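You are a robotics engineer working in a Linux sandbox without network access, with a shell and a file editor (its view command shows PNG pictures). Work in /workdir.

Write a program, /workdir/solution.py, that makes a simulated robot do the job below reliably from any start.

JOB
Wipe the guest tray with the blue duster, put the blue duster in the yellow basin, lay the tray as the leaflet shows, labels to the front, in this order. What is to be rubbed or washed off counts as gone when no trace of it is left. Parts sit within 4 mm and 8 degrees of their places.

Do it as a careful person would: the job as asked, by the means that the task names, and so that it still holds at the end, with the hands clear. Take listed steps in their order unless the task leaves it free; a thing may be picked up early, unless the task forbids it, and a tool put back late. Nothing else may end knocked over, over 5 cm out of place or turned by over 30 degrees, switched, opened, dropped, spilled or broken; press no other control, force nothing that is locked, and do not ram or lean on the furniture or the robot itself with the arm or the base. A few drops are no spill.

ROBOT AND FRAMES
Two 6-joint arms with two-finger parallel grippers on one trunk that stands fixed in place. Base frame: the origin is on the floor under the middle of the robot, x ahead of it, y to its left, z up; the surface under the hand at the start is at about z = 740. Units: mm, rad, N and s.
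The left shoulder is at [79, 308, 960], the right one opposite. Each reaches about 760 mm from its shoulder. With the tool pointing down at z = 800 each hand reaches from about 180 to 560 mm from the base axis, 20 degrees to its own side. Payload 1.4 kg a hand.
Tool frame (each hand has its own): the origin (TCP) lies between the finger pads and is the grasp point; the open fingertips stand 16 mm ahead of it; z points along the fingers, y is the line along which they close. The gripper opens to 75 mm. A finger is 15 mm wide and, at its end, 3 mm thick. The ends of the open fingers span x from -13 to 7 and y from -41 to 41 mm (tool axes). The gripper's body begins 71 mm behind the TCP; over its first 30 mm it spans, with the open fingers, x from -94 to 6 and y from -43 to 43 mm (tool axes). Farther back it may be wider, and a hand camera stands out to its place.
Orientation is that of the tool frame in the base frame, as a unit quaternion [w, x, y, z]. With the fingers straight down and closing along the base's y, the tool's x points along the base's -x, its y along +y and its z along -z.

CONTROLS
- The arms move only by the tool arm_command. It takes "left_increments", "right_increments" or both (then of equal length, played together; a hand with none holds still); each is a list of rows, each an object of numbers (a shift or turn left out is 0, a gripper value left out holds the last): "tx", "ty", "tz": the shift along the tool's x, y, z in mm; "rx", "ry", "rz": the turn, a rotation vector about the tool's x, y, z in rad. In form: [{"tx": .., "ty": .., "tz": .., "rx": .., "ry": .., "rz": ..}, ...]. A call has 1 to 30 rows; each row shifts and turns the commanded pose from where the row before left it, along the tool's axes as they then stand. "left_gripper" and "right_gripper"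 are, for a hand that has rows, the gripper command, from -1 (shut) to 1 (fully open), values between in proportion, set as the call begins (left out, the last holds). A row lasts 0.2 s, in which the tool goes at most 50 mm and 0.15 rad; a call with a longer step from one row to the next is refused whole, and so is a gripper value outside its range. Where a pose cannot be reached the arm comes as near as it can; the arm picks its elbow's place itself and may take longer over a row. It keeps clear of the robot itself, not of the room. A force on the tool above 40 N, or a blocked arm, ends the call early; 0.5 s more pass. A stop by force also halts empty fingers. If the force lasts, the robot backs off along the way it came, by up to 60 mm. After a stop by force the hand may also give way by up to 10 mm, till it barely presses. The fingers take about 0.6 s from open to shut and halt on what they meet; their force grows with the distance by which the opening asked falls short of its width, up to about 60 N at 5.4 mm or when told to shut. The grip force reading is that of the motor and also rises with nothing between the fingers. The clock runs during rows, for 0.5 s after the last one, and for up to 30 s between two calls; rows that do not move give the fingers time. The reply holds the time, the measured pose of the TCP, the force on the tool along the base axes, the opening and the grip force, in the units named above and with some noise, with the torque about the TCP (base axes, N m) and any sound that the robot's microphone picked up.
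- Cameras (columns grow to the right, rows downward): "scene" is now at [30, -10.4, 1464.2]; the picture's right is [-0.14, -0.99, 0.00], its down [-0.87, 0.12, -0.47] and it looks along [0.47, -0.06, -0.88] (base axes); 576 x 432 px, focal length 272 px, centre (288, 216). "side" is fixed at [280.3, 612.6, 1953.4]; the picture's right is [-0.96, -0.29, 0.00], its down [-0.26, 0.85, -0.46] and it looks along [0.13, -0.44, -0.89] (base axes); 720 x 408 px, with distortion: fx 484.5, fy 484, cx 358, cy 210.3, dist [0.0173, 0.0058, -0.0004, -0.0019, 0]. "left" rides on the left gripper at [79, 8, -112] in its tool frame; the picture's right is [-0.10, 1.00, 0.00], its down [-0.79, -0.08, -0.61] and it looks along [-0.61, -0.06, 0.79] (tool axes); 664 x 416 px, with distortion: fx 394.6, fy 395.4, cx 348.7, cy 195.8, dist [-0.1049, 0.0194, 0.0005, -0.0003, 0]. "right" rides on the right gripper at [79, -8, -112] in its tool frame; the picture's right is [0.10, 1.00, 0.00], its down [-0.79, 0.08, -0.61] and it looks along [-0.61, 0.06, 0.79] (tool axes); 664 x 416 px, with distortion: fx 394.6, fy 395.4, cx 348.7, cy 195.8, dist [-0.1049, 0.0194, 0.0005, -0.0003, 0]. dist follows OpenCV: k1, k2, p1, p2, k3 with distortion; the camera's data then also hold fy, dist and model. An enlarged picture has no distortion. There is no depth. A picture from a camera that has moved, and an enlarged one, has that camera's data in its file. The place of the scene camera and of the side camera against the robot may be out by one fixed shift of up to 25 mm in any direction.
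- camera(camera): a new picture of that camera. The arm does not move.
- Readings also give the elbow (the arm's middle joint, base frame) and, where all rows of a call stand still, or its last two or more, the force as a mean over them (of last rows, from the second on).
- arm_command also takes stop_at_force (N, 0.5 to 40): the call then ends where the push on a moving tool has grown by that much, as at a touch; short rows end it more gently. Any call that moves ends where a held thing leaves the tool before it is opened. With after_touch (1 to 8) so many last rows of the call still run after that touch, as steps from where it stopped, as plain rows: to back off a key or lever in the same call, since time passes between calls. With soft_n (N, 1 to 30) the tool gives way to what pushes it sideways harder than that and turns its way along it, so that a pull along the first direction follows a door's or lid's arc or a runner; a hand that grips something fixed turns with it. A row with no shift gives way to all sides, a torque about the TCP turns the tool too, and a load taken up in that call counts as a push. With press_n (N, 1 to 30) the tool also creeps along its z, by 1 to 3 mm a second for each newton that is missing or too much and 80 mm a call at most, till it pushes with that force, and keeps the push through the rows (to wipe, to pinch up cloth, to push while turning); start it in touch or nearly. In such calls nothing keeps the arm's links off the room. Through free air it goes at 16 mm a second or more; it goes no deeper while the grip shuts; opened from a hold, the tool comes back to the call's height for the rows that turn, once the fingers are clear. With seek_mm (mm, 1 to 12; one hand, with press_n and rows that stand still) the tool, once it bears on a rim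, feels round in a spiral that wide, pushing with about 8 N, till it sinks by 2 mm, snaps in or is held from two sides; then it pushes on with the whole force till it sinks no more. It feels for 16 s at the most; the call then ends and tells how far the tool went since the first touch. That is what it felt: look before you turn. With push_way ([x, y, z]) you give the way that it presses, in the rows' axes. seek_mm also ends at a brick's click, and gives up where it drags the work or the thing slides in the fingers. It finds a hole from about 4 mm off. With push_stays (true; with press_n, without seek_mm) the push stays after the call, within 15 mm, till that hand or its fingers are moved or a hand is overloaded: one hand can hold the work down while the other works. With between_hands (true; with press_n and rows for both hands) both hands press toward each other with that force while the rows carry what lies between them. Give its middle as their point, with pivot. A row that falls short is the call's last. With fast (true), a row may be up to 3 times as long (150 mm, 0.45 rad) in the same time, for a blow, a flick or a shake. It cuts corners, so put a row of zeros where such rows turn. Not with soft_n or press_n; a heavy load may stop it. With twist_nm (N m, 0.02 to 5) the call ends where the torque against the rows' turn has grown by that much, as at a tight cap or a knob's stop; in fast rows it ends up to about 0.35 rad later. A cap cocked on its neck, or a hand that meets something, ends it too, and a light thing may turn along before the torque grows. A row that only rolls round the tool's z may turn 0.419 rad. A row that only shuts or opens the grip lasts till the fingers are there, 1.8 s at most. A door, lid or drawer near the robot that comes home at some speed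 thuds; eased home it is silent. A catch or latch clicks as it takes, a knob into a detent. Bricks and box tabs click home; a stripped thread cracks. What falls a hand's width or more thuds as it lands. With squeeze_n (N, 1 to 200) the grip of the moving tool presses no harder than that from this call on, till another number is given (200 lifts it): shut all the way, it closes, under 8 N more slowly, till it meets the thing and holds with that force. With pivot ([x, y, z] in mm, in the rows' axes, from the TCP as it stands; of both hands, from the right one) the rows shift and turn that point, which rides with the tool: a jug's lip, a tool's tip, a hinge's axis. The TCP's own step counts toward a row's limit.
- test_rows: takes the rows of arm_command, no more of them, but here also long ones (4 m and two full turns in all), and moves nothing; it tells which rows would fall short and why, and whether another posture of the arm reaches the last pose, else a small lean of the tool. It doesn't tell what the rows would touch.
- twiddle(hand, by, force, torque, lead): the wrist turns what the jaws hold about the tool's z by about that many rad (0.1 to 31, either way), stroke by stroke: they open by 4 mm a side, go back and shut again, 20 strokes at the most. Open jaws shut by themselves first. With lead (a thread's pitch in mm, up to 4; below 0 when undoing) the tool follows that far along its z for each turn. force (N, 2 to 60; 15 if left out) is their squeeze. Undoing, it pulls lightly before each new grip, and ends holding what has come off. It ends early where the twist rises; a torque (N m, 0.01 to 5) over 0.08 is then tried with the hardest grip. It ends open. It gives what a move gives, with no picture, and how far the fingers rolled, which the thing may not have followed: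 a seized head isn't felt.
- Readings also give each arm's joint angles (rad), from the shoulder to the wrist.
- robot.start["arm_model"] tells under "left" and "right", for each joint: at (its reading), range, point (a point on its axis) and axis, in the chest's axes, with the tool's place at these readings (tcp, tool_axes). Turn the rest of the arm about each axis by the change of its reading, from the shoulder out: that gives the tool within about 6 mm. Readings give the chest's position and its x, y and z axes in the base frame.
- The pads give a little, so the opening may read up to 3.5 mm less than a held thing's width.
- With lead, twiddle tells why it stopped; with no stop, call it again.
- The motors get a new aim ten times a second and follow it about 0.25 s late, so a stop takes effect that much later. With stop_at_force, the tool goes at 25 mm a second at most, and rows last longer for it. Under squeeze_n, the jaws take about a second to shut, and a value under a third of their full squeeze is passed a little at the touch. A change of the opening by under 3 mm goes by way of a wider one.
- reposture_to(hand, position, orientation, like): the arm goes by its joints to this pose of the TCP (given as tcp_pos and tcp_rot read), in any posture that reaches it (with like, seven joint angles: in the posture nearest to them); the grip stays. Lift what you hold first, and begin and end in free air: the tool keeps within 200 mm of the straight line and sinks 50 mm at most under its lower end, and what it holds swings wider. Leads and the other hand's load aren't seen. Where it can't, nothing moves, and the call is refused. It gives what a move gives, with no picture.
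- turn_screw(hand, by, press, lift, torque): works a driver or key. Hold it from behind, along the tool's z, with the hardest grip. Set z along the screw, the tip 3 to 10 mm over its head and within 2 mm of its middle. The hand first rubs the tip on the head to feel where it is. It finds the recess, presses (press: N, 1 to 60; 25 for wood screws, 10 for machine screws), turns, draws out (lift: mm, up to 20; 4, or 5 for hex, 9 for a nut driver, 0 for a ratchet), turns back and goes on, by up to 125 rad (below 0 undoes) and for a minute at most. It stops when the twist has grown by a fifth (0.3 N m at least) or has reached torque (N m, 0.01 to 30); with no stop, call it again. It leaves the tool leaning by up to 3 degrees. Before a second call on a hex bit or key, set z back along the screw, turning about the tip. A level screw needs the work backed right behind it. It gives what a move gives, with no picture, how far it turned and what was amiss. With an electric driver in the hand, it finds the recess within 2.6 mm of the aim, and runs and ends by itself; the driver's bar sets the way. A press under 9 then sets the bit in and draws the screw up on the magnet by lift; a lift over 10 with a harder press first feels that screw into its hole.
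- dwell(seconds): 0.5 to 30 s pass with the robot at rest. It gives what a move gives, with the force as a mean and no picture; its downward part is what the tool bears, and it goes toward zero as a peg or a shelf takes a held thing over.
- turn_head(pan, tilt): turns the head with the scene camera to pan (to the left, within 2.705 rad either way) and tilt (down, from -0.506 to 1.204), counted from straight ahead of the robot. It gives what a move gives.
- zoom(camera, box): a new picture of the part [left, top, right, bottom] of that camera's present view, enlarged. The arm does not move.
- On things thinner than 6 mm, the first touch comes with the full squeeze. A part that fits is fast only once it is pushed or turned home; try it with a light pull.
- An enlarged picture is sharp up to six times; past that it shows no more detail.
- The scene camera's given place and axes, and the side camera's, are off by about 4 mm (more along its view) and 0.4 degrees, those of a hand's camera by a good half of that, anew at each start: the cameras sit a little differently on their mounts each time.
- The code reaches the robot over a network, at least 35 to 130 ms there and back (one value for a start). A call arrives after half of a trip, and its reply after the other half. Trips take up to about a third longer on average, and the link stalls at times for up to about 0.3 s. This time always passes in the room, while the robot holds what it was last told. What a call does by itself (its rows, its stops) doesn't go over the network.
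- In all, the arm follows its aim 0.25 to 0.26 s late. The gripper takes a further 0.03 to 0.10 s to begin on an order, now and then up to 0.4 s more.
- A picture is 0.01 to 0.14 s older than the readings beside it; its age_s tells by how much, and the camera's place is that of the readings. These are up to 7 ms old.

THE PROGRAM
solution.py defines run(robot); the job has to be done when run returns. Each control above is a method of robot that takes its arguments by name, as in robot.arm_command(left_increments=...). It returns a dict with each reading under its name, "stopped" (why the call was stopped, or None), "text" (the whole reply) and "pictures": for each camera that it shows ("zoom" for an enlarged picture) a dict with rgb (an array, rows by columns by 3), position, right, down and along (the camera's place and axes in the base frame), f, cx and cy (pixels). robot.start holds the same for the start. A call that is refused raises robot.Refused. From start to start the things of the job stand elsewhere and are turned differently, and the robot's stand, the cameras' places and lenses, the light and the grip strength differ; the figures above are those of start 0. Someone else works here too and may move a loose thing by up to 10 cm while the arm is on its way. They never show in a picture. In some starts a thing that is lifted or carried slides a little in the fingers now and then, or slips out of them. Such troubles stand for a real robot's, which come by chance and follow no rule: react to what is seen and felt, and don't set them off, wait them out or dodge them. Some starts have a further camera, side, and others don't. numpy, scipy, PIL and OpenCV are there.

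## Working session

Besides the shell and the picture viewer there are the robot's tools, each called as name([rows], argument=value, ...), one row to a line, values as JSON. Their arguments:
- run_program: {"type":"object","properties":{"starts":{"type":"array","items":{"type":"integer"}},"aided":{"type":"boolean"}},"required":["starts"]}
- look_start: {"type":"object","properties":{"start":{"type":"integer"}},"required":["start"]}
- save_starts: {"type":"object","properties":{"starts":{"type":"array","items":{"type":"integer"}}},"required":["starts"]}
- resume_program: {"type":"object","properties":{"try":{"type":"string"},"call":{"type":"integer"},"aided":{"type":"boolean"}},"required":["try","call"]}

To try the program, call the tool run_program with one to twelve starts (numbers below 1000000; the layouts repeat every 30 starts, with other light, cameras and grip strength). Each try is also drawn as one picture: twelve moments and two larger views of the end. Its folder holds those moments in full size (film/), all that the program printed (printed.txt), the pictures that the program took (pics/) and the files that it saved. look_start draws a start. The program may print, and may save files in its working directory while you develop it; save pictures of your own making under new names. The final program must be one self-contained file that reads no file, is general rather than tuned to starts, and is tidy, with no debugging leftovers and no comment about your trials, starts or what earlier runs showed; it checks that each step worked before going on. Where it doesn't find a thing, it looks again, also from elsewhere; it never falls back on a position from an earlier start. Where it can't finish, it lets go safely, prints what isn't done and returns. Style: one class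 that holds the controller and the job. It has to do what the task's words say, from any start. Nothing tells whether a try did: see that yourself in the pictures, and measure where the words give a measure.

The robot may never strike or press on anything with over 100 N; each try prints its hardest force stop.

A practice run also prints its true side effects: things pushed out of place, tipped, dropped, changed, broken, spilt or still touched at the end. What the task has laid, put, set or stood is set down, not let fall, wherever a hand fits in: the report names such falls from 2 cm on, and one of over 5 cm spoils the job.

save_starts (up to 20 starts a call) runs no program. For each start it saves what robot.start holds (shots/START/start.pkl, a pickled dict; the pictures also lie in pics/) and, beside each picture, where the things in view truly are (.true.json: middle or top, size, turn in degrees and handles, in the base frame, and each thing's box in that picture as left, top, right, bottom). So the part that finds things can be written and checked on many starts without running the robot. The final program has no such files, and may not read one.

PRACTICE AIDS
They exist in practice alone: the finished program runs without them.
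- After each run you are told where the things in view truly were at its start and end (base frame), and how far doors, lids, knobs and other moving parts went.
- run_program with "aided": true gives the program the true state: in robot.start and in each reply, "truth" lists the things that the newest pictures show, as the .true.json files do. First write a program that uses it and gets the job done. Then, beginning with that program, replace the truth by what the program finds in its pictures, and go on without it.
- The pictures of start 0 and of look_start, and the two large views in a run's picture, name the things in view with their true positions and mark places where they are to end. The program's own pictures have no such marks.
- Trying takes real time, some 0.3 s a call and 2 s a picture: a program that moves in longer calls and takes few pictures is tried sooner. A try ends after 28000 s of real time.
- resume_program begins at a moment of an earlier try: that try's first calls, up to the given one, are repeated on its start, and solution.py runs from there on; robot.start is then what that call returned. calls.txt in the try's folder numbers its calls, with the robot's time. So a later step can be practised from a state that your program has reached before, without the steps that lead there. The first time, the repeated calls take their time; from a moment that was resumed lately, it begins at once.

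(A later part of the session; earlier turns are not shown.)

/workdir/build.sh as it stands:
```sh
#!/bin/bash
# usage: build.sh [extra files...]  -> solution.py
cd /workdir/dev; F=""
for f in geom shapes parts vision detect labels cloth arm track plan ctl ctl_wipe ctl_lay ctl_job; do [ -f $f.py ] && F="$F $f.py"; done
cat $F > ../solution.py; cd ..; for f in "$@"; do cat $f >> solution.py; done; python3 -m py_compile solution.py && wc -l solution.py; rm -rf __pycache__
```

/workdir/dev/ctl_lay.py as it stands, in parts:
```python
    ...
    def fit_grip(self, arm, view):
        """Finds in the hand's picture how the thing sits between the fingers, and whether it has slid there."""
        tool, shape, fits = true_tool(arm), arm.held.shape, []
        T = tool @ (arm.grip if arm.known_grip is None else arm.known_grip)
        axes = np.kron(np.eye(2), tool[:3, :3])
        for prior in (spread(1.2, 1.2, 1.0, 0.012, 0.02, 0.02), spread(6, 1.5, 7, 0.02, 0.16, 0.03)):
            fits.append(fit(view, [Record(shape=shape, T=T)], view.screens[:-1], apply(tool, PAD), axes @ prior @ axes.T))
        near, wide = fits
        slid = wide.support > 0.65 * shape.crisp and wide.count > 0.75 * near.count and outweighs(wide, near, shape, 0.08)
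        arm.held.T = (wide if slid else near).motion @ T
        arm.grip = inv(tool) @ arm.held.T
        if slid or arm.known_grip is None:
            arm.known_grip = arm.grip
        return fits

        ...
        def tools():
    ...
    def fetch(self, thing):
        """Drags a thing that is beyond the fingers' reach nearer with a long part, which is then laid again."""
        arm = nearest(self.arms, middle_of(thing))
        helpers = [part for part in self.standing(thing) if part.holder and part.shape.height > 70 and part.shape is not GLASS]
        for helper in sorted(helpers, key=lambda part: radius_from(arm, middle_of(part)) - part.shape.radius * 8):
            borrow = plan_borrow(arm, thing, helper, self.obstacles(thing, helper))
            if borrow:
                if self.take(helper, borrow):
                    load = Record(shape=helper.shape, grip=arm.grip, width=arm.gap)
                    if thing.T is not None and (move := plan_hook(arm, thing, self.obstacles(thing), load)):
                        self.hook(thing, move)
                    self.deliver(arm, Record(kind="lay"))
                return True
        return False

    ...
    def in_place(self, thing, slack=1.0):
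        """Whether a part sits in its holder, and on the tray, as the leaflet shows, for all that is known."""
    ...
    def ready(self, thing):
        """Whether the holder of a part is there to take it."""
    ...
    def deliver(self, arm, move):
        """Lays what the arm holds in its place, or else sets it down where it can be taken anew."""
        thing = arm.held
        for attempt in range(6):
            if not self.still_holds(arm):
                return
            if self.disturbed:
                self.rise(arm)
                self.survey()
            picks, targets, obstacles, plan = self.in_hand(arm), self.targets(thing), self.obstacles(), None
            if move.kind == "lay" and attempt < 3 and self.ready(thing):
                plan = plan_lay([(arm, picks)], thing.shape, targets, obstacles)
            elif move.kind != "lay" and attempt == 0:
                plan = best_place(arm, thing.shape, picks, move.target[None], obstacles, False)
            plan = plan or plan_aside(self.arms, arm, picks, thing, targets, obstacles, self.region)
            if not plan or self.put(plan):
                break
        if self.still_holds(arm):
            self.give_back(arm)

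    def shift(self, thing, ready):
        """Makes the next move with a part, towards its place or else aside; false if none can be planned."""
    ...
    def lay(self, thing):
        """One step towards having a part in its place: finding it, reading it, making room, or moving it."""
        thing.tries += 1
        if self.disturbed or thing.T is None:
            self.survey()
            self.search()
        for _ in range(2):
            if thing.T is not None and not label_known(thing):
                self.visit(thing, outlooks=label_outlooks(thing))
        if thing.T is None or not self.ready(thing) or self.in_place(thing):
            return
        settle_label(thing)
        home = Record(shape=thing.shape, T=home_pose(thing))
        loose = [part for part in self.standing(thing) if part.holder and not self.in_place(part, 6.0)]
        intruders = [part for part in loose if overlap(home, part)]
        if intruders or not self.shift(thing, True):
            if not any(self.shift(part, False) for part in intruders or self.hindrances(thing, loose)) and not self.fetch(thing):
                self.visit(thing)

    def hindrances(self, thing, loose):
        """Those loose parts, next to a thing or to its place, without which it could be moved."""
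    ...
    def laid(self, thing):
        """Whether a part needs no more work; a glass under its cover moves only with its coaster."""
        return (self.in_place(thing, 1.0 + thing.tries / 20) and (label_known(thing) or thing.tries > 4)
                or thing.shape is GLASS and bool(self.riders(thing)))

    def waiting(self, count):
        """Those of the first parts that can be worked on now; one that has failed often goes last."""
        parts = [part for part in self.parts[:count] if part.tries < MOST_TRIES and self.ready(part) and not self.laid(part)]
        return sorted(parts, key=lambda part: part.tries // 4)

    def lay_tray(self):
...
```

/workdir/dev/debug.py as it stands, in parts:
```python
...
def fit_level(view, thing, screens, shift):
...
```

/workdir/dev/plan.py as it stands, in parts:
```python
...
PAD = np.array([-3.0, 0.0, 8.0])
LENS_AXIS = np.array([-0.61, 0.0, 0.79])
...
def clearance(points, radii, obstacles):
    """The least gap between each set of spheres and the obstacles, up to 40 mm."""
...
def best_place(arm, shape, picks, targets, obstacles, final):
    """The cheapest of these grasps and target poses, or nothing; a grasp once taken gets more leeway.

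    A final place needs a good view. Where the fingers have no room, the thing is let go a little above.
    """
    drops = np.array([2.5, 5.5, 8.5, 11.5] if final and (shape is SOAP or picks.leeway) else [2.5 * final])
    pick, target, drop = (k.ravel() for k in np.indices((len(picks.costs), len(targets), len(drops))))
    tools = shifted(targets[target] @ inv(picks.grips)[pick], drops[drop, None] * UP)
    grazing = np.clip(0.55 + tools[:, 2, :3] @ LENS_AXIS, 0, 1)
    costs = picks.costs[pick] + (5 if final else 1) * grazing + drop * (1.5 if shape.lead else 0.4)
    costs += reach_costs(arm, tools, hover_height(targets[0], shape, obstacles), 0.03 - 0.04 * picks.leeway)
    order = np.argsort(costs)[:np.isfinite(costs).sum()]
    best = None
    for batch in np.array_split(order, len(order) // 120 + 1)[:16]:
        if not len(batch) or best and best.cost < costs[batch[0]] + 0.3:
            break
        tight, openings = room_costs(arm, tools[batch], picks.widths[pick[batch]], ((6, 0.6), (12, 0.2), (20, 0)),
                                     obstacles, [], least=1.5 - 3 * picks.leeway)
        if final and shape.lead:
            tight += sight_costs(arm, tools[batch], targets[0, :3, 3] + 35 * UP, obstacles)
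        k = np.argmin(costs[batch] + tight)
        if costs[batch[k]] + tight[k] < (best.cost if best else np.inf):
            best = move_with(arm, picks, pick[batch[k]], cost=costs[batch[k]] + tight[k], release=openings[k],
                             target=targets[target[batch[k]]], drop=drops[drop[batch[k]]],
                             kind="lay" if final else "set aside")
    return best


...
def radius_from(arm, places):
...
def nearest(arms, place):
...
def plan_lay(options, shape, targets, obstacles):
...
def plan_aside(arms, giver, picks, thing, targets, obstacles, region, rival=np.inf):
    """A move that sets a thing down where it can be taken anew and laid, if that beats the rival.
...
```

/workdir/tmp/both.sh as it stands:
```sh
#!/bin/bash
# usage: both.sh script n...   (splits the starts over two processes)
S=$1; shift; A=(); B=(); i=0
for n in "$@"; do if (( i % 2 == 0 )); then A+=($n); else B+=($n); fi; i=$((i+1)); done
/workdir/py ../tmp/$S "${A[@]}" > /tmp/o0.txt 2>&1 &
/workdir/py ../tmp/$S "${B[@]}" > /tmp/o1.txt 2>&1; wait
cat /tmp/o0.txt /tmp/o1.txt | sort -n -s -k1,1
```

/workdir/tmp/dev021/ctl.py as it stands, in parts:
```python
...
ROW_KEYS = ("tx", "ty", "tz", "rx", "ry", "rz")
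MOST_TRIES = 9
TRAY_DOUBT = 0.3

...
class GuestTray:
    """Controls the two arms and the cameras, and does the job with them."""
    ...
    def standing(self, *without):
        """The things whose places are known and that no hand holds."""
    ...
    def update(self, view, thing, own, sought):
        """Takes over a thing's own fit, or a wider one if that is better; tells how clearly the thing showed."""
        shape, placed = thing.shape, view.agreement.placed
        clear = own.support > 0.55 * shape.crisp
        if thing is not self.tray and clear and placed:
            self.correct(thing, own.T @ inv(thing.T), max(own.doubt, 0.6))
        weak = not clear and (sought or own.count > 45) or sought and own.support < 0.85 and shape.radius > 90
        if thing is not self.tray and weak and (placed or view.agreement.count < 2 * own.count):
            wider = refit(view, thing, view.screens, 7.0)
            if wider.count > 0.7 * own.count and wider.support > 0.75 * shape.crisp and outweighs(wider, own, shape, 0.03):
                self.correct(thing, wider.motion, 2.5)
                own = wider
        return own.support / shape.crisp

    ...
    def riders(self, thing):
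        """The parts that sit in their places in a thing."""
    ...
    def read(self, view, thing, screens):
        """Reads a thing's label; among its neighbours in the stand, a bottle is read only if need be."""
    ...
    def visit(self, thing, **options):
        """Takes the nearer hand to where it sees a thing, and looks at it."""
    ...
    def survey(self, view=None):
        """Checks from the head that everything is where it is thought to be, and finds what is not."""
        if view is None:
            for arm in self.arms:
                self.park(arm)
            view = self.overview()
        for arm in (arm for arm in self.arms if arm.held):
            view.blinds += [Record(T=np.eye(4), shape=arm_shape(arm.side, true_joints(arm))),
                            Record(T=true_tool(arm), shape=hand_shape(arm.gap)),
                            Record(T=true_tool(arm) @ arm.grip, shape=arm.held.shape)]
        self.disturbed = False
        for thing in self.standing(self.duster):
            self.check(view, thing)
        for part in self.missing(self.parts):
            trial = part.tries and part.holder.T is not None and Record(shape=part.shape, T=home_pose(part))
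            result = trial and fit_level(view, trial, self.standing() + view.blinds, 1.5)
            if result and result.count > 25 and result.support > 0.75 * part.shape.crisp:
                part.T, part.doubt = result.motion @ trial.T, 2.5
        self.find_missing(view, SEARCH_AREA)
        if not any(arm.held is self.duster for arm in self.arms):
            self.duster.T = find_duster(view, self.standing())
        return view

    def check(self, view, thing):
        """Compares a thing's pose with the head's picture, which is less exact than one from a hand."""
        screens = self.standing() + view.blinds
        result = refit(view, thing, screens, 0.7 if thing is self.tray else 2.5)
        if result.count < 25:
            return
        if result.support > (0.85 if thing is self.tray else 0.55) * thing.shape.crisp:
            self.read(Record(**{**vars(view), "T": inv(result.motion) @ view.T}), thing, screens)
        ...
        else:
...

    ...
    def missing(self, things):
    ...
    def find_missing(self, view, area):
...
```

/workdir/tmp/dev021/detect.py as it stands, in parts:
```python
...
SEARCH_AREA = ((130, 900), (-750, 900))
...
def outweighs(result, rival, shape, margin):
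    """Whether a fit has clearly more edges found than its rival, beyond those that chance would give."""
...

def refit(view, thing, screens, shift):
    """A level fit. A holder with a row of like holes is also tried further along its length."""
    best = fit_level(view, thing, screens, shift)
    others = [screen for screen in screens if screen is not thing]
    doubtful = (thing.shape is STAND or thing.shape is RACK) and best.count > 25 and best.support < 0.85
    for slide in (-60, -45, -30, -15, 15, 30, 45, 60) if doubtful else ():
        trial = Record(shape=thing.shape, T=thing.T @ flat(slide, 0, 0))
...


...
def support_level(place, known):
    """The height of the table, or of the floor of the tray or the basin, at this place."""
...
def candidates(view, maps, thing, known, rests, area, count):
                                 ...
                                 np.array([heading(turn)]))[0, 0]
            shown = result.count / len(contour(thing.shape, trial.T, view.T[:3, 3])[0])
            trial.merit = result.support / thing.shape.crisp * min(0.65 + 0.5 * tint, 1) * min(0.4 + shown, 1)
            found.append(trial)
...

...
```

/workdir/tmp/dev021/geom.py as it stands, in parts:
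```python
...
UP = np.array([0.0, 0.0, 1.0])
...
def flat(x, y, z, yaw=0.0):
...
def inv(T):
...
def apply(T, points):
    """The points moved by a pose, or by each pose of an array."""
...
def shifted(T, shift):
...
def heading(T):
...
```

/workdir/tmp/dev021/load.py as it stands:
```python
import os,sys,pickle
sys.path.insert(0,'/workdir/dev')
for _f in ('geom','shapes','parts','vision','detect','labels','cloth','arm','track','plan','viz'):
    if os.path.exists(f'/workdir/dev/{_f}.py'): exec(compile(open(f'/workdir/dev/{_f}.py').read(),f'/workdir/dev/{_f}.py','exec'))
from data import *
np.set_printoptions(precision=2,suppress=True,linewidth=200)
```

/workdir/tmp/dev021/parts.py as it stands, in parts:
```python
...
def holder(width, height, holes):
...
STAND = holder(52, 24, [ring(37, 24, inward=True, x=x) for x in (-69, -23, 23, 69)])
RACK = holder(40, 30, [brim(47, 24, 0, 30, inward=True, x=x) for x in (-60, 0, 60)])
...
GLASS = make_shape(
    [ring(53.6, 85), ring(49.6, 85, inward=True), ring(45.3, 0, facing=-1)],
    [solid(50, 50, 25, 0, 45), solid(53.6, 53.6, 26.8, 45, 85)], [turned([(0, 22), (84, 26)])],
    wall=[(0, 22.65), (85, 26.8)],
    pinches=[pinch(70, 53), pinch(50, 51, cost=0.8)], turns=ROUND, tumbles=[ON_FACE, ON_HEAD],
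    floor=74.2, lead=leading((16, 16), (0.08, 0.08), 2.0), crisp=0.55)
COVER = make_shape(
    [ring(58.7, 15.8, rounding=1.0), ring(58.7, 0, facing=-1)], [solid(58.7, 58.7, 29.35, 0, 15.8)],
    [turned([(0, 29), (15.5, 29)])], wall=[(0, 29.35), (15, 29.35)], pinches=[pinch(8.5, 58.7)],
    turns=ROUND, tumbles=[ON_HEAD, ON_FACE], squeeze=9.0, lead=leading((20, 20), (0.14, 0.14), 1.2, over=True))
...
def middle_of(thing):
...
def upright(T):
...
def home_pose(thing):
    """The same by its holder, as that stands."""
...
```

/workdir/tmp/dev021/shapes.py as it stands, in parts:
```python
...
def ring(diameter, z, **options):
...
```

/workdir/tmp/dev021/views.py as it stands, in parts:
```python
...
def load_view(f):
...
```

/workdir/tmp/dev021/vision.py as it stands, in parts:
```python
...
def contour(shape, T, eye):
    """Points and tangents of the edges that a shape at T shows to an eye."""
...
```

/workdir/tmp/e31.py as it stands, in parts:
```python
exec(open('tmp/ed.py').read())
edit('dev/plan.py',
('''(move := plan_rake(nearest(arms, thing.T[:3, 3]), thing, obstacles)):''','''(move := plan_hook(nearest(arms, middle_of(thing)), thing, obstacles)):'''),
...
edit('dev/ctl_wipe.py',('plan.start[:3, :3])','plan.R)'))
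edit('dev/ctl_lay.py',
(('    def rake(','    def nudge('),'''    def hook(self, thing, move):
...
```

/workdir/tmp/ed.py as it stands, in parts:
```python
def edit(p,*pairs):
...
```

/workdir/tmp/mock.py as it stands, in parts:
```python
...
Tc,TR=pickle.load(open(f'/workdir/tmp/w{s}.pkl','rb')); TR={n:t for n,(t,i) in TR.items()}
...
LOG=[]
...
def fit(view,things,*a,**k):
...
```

View /workdir/tmp/a.png

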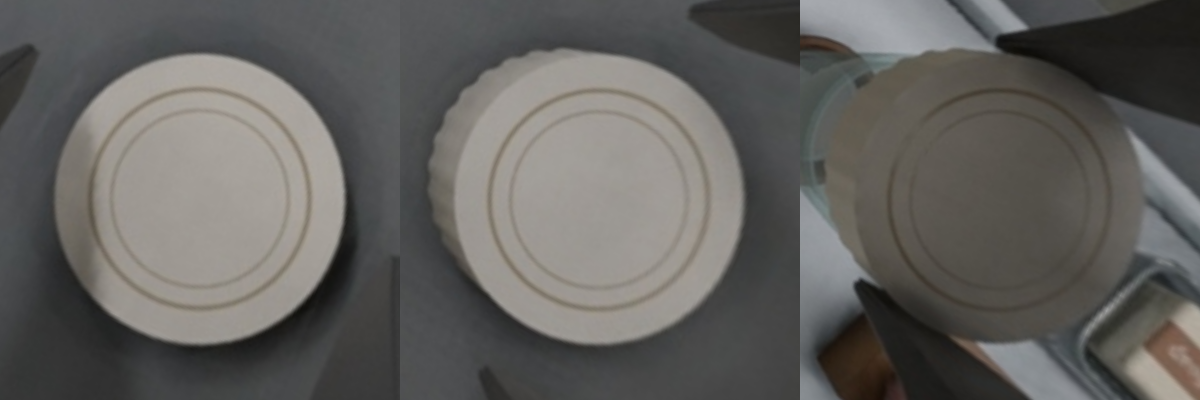

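```bash
cd /workdir && cat > tmp/ringt.py <<'E'
from views import *
import copy
R=Record(**vars(COVER)); R.edges=np.vstack([COVER.edges,ring(43.8,15.8,inward=True,step=5.0)])
out={'scene':[], 'hand':[]}
for s in sys.argv[1:]:
    fs=sorted(glob.glob(f'/workdir/runs/021_start{s}/v*.jpg'))
    fs=[f for f in fs if 'cover' in f]+[f for f in fs if 'scene' in f][-4:]
    for f in fs:
        v,W,m,st=load_view(f)
        for n in ('back cover','front cover'):
            t=W[n]
            if t.T is None or m.get('held')==n or not upright(t.T): continue
            a=fit_level(v,t,v.screens,2.5)
            if a.count<25 or a.support<0.4: continue
            t.shape=R; b=fit_level(v,t,v.screens,2.5); t.shape=COVER
            out['scene' if 'scene' in f else 'hand'].append((a.support,b.support,a.count,b.count,np.linalg.norm(a.step[:2]-b.step[:2])))
for k,o in out.items():
    o=np.array(o); print(k,len(o)); print(np.percentile(o,[5,25,50,95],axis=0).round(2))
E
tmp/both.sh ringt.py 0 1 2 3 7 10 13 15 16 17 21 25
```

```text
scene 48
[[  0.7    0.65  76.   104.     0.01]
 [  0.82   0.71  77.   105.     0.01]
 [  0.85   0.74  77.   105.     0.14]
 [  0.9    0.77  78.   106.     0.21]]
hand 68
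[[  0.62   0.62  28.35  37.     0.05]
 [  0.76   0.7   48.    76.     0.09]
 [  0.81   0.73  72.   100.     0.11]
 [  0.99   0.82  75.65 103.65   0.22]]
scene 43
[[  0.68   0.62  76.1  104.1    0.  ]
 [  0.74   0.67  77.   105.     0.01]
 [  0.84   0.7   77.   105.     0.09]
 [  0.89   0.76  78.   106.     0.26]]
hand 73
[[  0.6    0.54  37.6   48.     0.01]
 [  0.76   0.65  68.    93.     0.07]
 [  0.86   0.7   74.   102.     0.09]
 [  0.94   0.81  77.   105.     0.17]]
```

```bash
cd /workdir && cat > tmp/e30.py <<'E'
exec(open('tmp/ed.py').read())
edit('dev/detect.py',
('''def refit(view, thing, screens, shift):
    """A level fit. A holder with a row of like holes is also tried further along its length."""
    best = fit_level(view, thing, screens, shift)
    others = [screen for screen in screens if screen is not thing]
    doubtful = (thing.shape is STAND or thing.shape is RACK) and best.count > 25 and best.support < 0.85
''','''def share_shown(view, thing, result):
    return result.count / len(contour(thing.shape, thing.T, view.T[:3, 3])[0])


def refit(view, thing, screens, shift):
    """A level fit. A holder with a row of like holes is also tried further along its length."""
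    best = fit_level(view, thing, screens, shift)
    others = [screen for screen in screens if screen is not thing]
    doubtful = ((thing.shape is STAND or thing.shape is RACK) and best.support < 0.85
                and share_shown(view, thing, best) > 0.35)
'''),
('''            shown = result.count / len(contour(thing.shape, trial.T, view.T[:3, 3])[0])
''','''            shown = share_shown(view, trial, result)
'''))
edit('dev/ctl.py',
('''        weak = not clear and (sought or own.count > 45) or sought and own.support < 0.85 and shape.radius > 90
''','''        plain = own.count > 45 and not any(arm.held for arm in self.arms)
        weak = not clear and (sought or plain) or sought and own.support < 0.85 and shape.radius > 90
'''),
('MOST_TRIES = 9\n',''),
('''            trial = part.tries and part.holder.T is not None and Record(shape=part.shape, T=home_pose(part))
            result = trial and fit_level(view, trial, self.standing() + view.blinds, 1.5)
            if result and result.count > 25 and result.support > 0.75 * part.shape.crisp:
                part.T, part.doubt = result.motion @ trial.T, 2.5
        self.find_missing(view, SEARCH_AREA)
''','''            if part.tries and part.holder.T is not None:
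                self.confirm(view, part, home_pose(part))
        self.find_missing(view, SEARCH_AREA)
        for part in self.parts:
            if part.tries and part.T is not None and upright(part.T) and self.missing([part.holder]):
                if self.confirm(view, part.holder, part.T @ inv(flat(*part.spot, 0))):
                    part.T = shifted(part.T, part.holder.shape.floor * UP)
'''),
('''    def check(self, view, thing):''','''    def confirm(self, view, thing, T):
        """Gives a missing thing the pose at which it is suspected, if the picture bears that out."""
        result = fit_level(view, Record(shape=thing.shape, T=T), self.standing() + view.blinds, 2.0)
        if result.count > 25 and result.support > 0.75 * thing.shape.crisp:
            thing.T, thing.doubt = result.motion @ T, 2.5
        return thing.T is not None

    def check(self, view, thing):'''))
edit('dev/plan.py',
('''    grazing = np.clip(0.55 + tools[:, 2, :3] @ LENS_AXIS, 0, 1)
    costs = picks.costs[pick] + (5 if final else 1) * grazing + drop * (1.5 if shape.lead else 0.4)
''','''    grazing = np.clip(0.55 + tools[:, 2, :3] @ LENS_AXIS, 0, 1)
    if final:
        grazing = 25 * np.clip(0.66 + tools[:, 2, :3] @ LENS_AXIS, 0, 1) if shape.lead else 5 * grazing
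    costs = picks.costs[pick] + grazing + drop * (1.5 if shape.lead else 0.4)
'''))
edit('dev/ctl_lay.py',
('''        slid = wide.support > 0.65 * shape.crisp and wide.count > 0.75 * near.count and outweighs(wide, near, shape, 0.08)
''','''        pads = apply(tool, PAD + np.outer([-0.5, 0.5], [0, arm.gap, 0]))
        slid = (wide.support > 0.65 * shape.crisp and wide.count > 0.75 * near.count and outweighs(wide, near, shape, 0.08)
                and clearance(pads, 0.0, [Record(shape=shape, T=wide.motion @ T)]) < 5)
'''),
('''                plan = plan_lay([(arm, picks)], thing.shape, targets, obstacles)
''','''                plan = plan_lay([(arm, picks)], thing.shape, targets, obstacles)
'''),
('''            plan = plan or plan_aside(self.arms, arm, picks, thing, targets, obstacles, self.region)
''','''            if not plan or attempt > 0:
                rival = plan.cost if plan else np.inf
                plan = plan_aside(self.arms, arm, picks, thing, targets, obstacles, self.region, rival) or plan
'''),
('''        arm = nearest(self.arms, middle_of(thing))
        helpers = [part for part in self.standing(thing) if part.holder and part.shape.height > 70 and part.shape is not GLASS]
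''','''        arm = nearest(self.arms, middle_of(thing))
        helpers = [part for part in self.standing(thing) if part.holder and part.shape.height > 70
                   and part.shape is not GLASS and radius_from(arm, middle_of(thing)) > 660]
'''),
('''        if intruders or not self.shift(thing, True):
            if not any(self.shift(part, False) for part in intruders or self.hindrances(thing, loose)) and not self.fetch(thing):
                self.visit(thing)
''','''        if not self.in_place(thing, 10.0):
            intruders += self.riders(thing)
        if thing.tries % 3 == 0 and self.fetch(thing) or not intruders and self.shift(thing, True):
            return
        if not any(self.shift(part, False) for part in intruders or self.hindrances(thing, loose)):
            if not self.fetch(thing):
                self.visit(thing)
                thing.tries += 2
'''),
('1.0 + thing.tries / 20','1.0 + min(thing.tries, 8) / 20'),
('''        parts = [part for part in self.parts[:count] if part.tries < MOST_TRIES and self.ready(part) and not self.laid(part)]
''','''        parts = [part for part in self.parts[:count]
                 if part.tries < 8 + count // 2 and self.ready(part) and not self.laid(part)]
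'''))
E
python3 tmp/e30.py && grep -n MOST_TRIES dev/*.py tmp/mock.py; ./build.sh dev/debug.py; cat tmp/mock.py
```

```text
2931 solution.py
# control-flow fuzz: perfect kinematics, faked vision with random failures
import sys,os,pickle,random,traceback,time
os.makedirs('/tmp/mock',exist_ok=True); os.chdir('/tmp/mock')
src=open('/workdir/solution.py').read()
src=src[:src.index('# ---- development only')]
s=int(sys.argv[1]); P=float(sys.argv[2]); V=len(sys.argv)>3; random.seed(s)
G={}; exec(compile(src,'solution.py','exec'),G); globals().update({k:v for k,v in G.items() if not k.startswith('__')})
start=pickle.load(open(f'/workdir/shots/{s}/start.pkl','rb'))
Tc,TR=pickle.load(open(f'/workdir/tmp/w{s}.pkl','rb')); TR={n:t for n,(t,i) in TR.items()}
class Robot:
    class Refused(Exception): pass
    def __init__(s): s.start=start; s.q={n:read_joints(start,n) for n in SIDES}; s.cmd={n:tool_pose(SIDES[n],s.q[n]) for n in SIDES}; s.gap={n:75. for n in SIDES}; s.t=0
    def reply(s,stopped=None):
        r=dict(stopped=stopped,text='',clock=s.t)
        for n,k in SIDES.items():
            q=s.q[n]; r[n+'_joint angles']=[-k*q[0],q[1],0,q[2],q[3],np.pi/2-k*q[4],-k*q[5]]; r[n+'_tcp_pos']=tool_pose(k,q)[:3,3]; r[n+'_finger_gap']=s.gap[n]
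        return r
    def go(s,n):
        q=solve_joints(SIDES[n],s.cmd[n])
        if np.isfinite(q).all(): s.q[n]=np.clip(s.q[n],q-FRICTION-SAG,q+FRICTION-SAG)
    def arm_command(s,**k):
        for n in SIDES:
            if n+'_gripper' in k:
                s.gap[n]=(k[n+'_gripper']+1)*37.5
                if s.gap[n]==0 and random.random()>P: s.gap[n]=cur[0]
            assert len(k.get(n+'_increments',[]))<=30
            for r in k.get(n+'_increments',[]):
                v=np.array([r[x] for x in ROW_KEYS]); assert np.isfinite(v).all() and np.linalg.norm(v[:3])<=50 and np.linalg.norm(v[3:])<=0.15
                s.cmd[n]=s.cmd[n]@pose(rot(v[3:]),v[:3]); s.go(n); s.t+=0.2
                if random.random()<P/150:
                    if random.random()<0.5: s.gap[n]=0.
                    return s.reply('stop')
        s.t+=0.7; return s.reply()
    def reposture_to(s,hand,position,orientation,like):
        if random.random()<P: raise s.Refused('no')
        w,x,y,z=orientation; s.cmd[hand]=pose(Rotation.from_quat([x,y,z,w]).as_matrix(),position); s.go(hand); return s.reply()
    def turn_head(s,**k): pass
    def camera(s,camera): return dict(pictures={camera:start['pictures'][camera]})
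    def zoom(s,camera,box): return dict(pictures=dict(zoom={**start['pictures'][camera]}))
cur=[0]
_take=GuestTray.take
LOG=[]
def take(self,t,m): LOG.append(f'{t.name}:{m.kind}/{m.arm.name[0]}{m.cost:.0f}') if hasattr(m,'kind') else 0; cur[0]=10. if t is self.duster else m.width; return _take(self,t,m)
GuestTray.take=take
_lg=GuestTray.let_go
def let_go(self,arm,T,o): TR[arm.held.name]=T; _lg(self,arm,T,o)
GuestTray.let_go=let_go
def fit(view,things,*a,**k):
    bad=random.random()<P/3
    return Record(step=np.zeros(6),information=np.zeros((6,6)),support=0.1 if bad else 0.9,count=300,each=[Record(T=t.T,doubt=1.,count=100,support=0.05 if random.random()<P/40 else 0.9) for t in things],motion=np.eye(4))
def find(view,maps,missing,known,*a):
    for t in missing:
        if random.random()>P and TR.get(t.name) is not None:
            t.T=TR[t.name]
            if t.tries and random.random()<P*2 and t.T[2,3]<741: t.T=flat(*t.T[:2,3],TABLE,random.random()*6)@random.choice(t.shape.rests)
def find_tray(v,m,t): t.T=TR['tray']; v.T=Tc
def find_leaflet(v,t): t.T=TR['leaflet']
TR['duster']=TR['basin']@flat(0,0,4)
def read_label(v,t,s):
    if t.label is not None and random.random()<(0.6 if P else 1): t.label=t.label*0; t.label[0,len(t.name)%2 if t.shape is not BOTTLE else 17*len(t.name)%180]=20
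G.update(fit=fit,find=find,find_tray=find_tray,find_leaflet=find_leaflet,read_label=read_label,find_duster=lambda v,k:None if random.random()<P else TR['duster'],
  duster_share=lambda *a:random.random()>P,find_marks=lambda *a:np.zeros((0,3)),colour_maps=lambda *a:1)
GuestTray.overview=lambda self,p=None: make_view(start['pictures']['scene'],self.head.T)
_f=GuestTray.finish
def fin(self): _f(self); print(s,'t',round(self.robot.t),'cpu',round(time.process_time()),''.join(str(p.tries) for p in self.parts),*[l for l in LOG if V or 'draw' in l or 6<int(l.split('/')[-1][1:])<50 or int(l.split('/')[-1][1:])>=50],end=' ')
GuestTray.finish=fin
try: G['run'](Robot())
except Exception: print(s,traceback.format_exc()[-900:])
```

```bash
cd /workdir && cat > tmp/e31.py <<'E'
exec(open('tmp/ed.py').read())
edit('dev/ctl.py',
('''                if self.confirm(view, part.holder, part.T @ inv(flat(*part.spot, 0))):
                    part.T = shifted(part.T, part.holder.shape.floor * UP)
''','''                below = flat(*part.T[:2, 3], support_level(middle_of(part), self.standing()), heading(part.T))
                if self.confirm(view, part.holder, below @ inv(flat(*part.spot, 0))):
                    part.T = shifted(below, part.holder.shape.floor * UP)
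'''))
edit('tmp/mock.py',("if V or 'draw' in l or","if V or 'aside' in l or"),
("_lg=GuestTray.let_go","""_hk=GuestTray.hook
def hook(self,t,m):
    LOG.append(f'{t.name}:hook/{m.arm.name[0]}99'); _hk(self,t,m)
    if t.T is not None and random.random()>P: t.T=TR[t.name]=shifted(t.T,m.way*0.8)
GuestTray.hook=hook
_lg=GuestTray.let_go"""))
E
python3 tmp/e31.py; ./build.sh dev/debug.py; time (seq 0 29 | xargs -P2 -I{} sh -c 'python3 tmp/mock.py {} 0 2>&1 | tr "\n" " " ; echo')
```

```text
2932 solution.py
1 t 833 cpu 10 11111112112111211 front coaster:lay/r7 dental kit:set aside/l4 shampoo:set aside/l5 front glass:set aside/l4 Done: tray wiped, duster in the basin, tray laid. 
0 t 919 cpu 18 21111222111121211 carton rack:set aside/l5 vanity kit:set aside/l3 shower cap:set aside/l5 dental kit:set aside/l5 shampoo:lay/r7 soap:set aside/l6 front glass:set aside/r6 Done: tray wiped, duster in the basin, tray laid. 
2 t 767 cpu 13 31111111111121121 carton rack:hook/l99 carton rack:set aside/l10 soap:set aside/l5 back cover:set aside/r10 Done: tray wiped, duster in the basin, tray laid. 
3 t 889 cpu 14 21211111212121121 carton rack:hook/l99 soap dish:set aside/l12 conditioner:set aside/l8 shampoo:set aside/l4 soap:set aside/l7 back cover:set aside/r8 Done: tray wiped, duster in the basin, tray laid. 
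4 t 801 cpu 13 11111112121121121 dental kit:set aside/l4 shower gel:set aside/l4 soap:set aside/l7 back cover:set aside/r7 Done: tray wiped, duster in the basin, tray laid. 
5 t 914 cpu 17 11111222211122121 vanity kit:set aside/l3 shower cap:set aside/l3 dental kit:set aside/l5 conditioner:set aside/l3 shampoo:lay/l13 soap:set aside/l6 back glass:set aside/r6 back cover:set aside/r6 Done: tray wiped, duster in the basin, tray laid. 
6 t 839 cpu 18 11211221111222121 soap dish:set aside/l8 vanity kit:set aside/l4 shower cap:set aside/l3 body lotion:set aside/l3 soap:set aside/l6 back glass:set aside/r7 back cover:set aside/r6 Done: tray wiped, duster in the basin, tray laid. 
7 t 807 cpu 15 11111221111121122 front coaster:lay/r8 vanity kit:set aside/r5 shower cap:set aside/l4 soap:set aside/l6 back cover:set aside/r6 front cover:set aside/r6 Done: tray wiped, duster in the basin, tray laid. 
8 t 804 cpu 10 11111121121111121 shower cap:set aside/l5 shower gel:set aside/l4 back cover:set aside/r7 Done: tray wiped, duster in the basin, tray laid. 
10 t 757 cpu 9 11112211111111211 front coaster:hook/r99 vanity kit:set aside/l4 front glass:set aside/r7 Done: tray wiped, duster in the basin, tray laid. 
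9 t 750 cpu 12 11111112111121122 dental kit:set aside/l5 soap:set aside/l5 back cover:set aside/r6 front cover:set aside/r6 Done: tray wiped, duster in the basin, tray laid. 
11 t 741 cpu 11 11311111111111121 soap dish:hook/l99 soap dish:set aside/l10 back cover:set aside/r5 Done: tray wiped, duster in the basin, tray laid. 
12 t 1164 cpu 12 11111111111111111 Done: tray wiped, duster in the basin, tray laid. 
13 t 842 cpu 14 11211112111212111 soap dish:set aside/l10 dental kit:set aside/l5 body lotion:set aside/l4 back glass:set aside/r7 Done: tray wiped, duster in the basin, tray laid. 
14 t 747 cpu 12 11112121111121111 front coaster:hook/r99 shower cap:set aside/l4 soap:set aside/l5 Done: tray wiped, duster in the basin, tray laid. 
16 t 756 cpu 9 11111111111111211 back coaster:lay/r7 front glass:set aside/r6 Done: tray wiped, duster in the basin, tray laid. 
15  72, in <module>     try: G['run'](Robot())          ~~~~~~~~^^^^^^^^^   File "solution.py", line 2709, in run     job.work()     ~~~~~~~~^^   File "solution.py", line 2690, in work     self.lay_tray()     ~~~~~~~~~~~~~^^   File "solution.py", line 2680, in lay_tray     self.lay(parts[0])     ~~~~~~~~^^^^^^^^^^   File "solution.py", line 2651, in lay     if not self.fetch(thing):            ~~~~~~~~~~^^^^^^^   File "solution.py", line 2554, in fetch     if self.take(helper, borrow):        ~~~~~~~~~^^^^^^^^^^^^^^^^   File "/workdir/tmp/mock.py", line 43, in take     def take(self,t,m): LOG.append(f'{t.name}:{m.kind}/{m.arm.name[0]}{m.cost:.0f}') if hasattr(m,'kind') else 0; cur[0]=10. if t is self.duster else m.width; return _take(self,t,m)                                                                        ^^^^^^ AttributeError: 'types.SimpleNamespace' object has no attribute 'cost'  
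18 t 727 cpu 9 11111121111111211 shower cap:set aside/l4 front glass:set aside/r7 Done: tray wiped, duster in the basin, tray laid. 
19 t 803 cpu 10 11111122111111221 soap dish:lay/l7 back coaster:lay/r9 shower cap:set aside/l6 dental kit:set aside/r7 front glass:set aside/r6 back cover:set aside/r7 Done: tray wiped, duster in the basin, tray laid. 
17  72, in <module>     try: G['run'](Robot())          ~~~~~~~~^^^^^^^^^   File "solution.py", line 2709, in run     job.work()     ~~~~~~~~^^   File "solution.py", line 2690, in work     self.lay_tray()     ~~~~~~~~~~~~~^^   File "solution.py", line 2680, in lay_tray     self.lay(parts[0])     ~~~~~~~~^^^^^^^^^^   File "solution.py", line 2651, in lay     if not self.fetch(thing):            ~~~~~~~~~~^^^^^^^   File "solution.py", line 2554, in fetch     if self.take(helper, borrow):        ~~~~~~~~~^^^^^^^^^^^^^^^^   File "/workdir/tmp/mock.py", line 43, in take     def take(self,t,m): LOG.append(f'{t.name}:{m.kind}/{m.arm.name[0]}{m.cost:.0f}') if hasattr(m,'kind') else 0; cur[0]=10. if t is self.duster else m.width; return _take(self,t,m)                                                                        ^^^^^^ AttributeError: 'types.SimpleNamespace' object has no attribute 'cost'  
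20 t 739 cpu 9 11111112111112111 dental kit:set aside/l6 back glass:set aside/r8 Done: tray wiped, duster in the basin, tray laid. 
22 t 1231 cpu 13 11111121211111111 shower cap:set aside/l5 conditioner:set aside/l5 Done: tray wiped, duster in the basin, tray laid. 
21 t 840 cpu 23 11112112111221111 front coaster:set aside/r15 dental kit:set aside/l6 body lotion:set aside/l4 soap:set aside/l13 Done: tray wiped, duster in the basin, tray laid. 
23 t 730 cpu 10 11111122111111112 front coaster:lay/r8 shower cap:set aside/l3 dental kit:set aside/l4 front cover:set aside/r6 Done: tray wiped, duster in the basin, tray laid. 
24 t 790 cpu 11 11111111111121211 soap:set aside/l8 front glass:set aside/r6 Done: tray wiped, duster in the basin, tray laid. 
25  72, in <module>     try: G['run'](Robot())          ~~~~~~~~^^^^^^^^^   File "solution.py", line 2709, in run     job.work()     ~~~~~~~~^^   File "solution.py", line 2690, in work     self.lay_tray()     ~~~~~~~~~~~~~^^   File "solution.py", line 2680, in lay_tray     self.lay(parts[0])     ~~~~~~~~^^^^^^^^^^   File "solution.py", line 2651, in lay     if not self.fetch(thing):            ~~~~~~~~~~^^^^^^^   File "solution.py", line 2554, in fetch     if self.take(helper, borrow):        ~~~~~~~~~^^^^^^^^^^^^^^^^   File "/workdir/tmp/mock.py", line 43, in take     def take(self,t,m): LOG.append(f'{t.name}:{m.kind}/{m.arm.name[0]}{m.cost:.0f}') if hasattr(m,'kind') else 0; cur[0]=10. if t is self.duster else m.width; return _take(self,t,m)                                                                        ^^^^^^ AttributeError: 'types.SimpleNamespace' object has no attribute 'cost'  
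26 t 965 cpu 11 11111111111211112 body lotion:set aside/l4 front cover:set aside/r8 Done: tray wiped, duster in the basin, tray laid. 
27 t 739 cpu 12 12211111111112111 bottle stand:set aside/l9 soap dish:set aside/l9 back glass:set aside/r5 Done: tray wiped, duster in the basin, tray laid. 
28 t 825 cpu 12 11211121111111221 soap dish:set aside/l8 shower cap:set aside/l5 front glass:set aside/r4 back cover:set aside/r6 Done: tray wiped, duster in the basin, tray laid. 
29 t 1174 cpu 13 11111221111111111 vanity kit:set aside/l5 shower cap:set aside/l3 Done: tray wiped, duster in the basin, tray laid. 
real	3m17.642s
user	6m20.271s
sys	0m7.562s
```

```bash
cd /workdir && sed -i "s/{m.cost:.0f}')/{getattr(m,\"cost\",99):.0f}')/" tmp/mock.py && time (echo 15 17 25 | tr ' ' '\n' | xargs -P2 -I{} sh -c 'python3 tmp/mock.py {} 0 2>&1 | tr "\n" " " ; echo'; seq 0 9 | xargs -P2 -I{} sh -c 'python3 tmp/mock.py {} 0.1 2>&1 | tr "\n" " " | sed "s/ [a-z ]*:[a-z ]*\/[lr][0-9]*//g"; echo')
```

```text
15 t 861 cpu 13 11111122121211231 shower cap:set aside/l4 dental kit:set aside/l7 shower gel:set aside/l5 body lotion:set aside/l4 front glass:set aside/r5 body lotion:borrow/r99 back cover:hook/r99 back cover:set aside/r7 Done: tray wiped, duster in the basin, tray laid. 
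25 t 866 cpu 13 11111111121311231 soap dish:lay/l8 shower gel:set aside/l4 body lotion:set aside/l4 front glass:set aside/r4 body lotion:borrow/r99 back cover:hook/r99 back cover:set aside/r7 Done: tray wiped, duster in the basin, tray laid. 
17 t 934 cpu 31 111114121111221121 shower cap:set aside/l5 body lotion:borrow/r99 front coaster:hook/r99 front coaster:lay/r7 soap:set aside/l10 back cover:set aside/r7 Done: tray wiped, duster in the basin, tray laid. 
1 t 978 cpu 11 22111112112111211 Done: tray wiped, duster in the basin, tray laid. 
0 t 1114 cpu 23 33111223112132221 Done: tray wiped, duster in the basin, tray laid. 
2 t 1090 cpu 18 71111226221241121 Done: tray wiped, duster in the basin, tray laid. 
4 t 1074 cpu 16 13131124221222121 Done: tray wiped, duster in the basin, tray laid. 
3 t 1405 cpu 29 111211434342131121 Done: tray wiped, duster in the basin, tray laid. 
5 t 999 cpu 22 11111422211132121 Done: tray wiped, duster in the basin, tray laid. 
6 t 1185 cpu 22 51211333114223121 Done: tray wiped, duster in the basin, tray laid. 
7 t 920 cpu 15 11112422111121124 Done: tray wiped, duster in the basin, tray laid. 
8 t 886 cpu 11 11112151121112121 Done: tray wiped, duster in the basin, tray laid. 
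9 t 848 cpu 17 11111112111131132 Done: tray wiped, duster in the basin, tray laid. 
real	2m11.800s
user	3m57.167s
sys	0m5.428s
```

```bash
cd /workdir && rm -rf tmp/dev024 && cp -r dev tmp/dev024 && ./build.sh dev/debug.py; df -h /workdir | tail -1
```

```text
2932 solution.py
/dev/vda        252G  8.2G   73G  11% /
```

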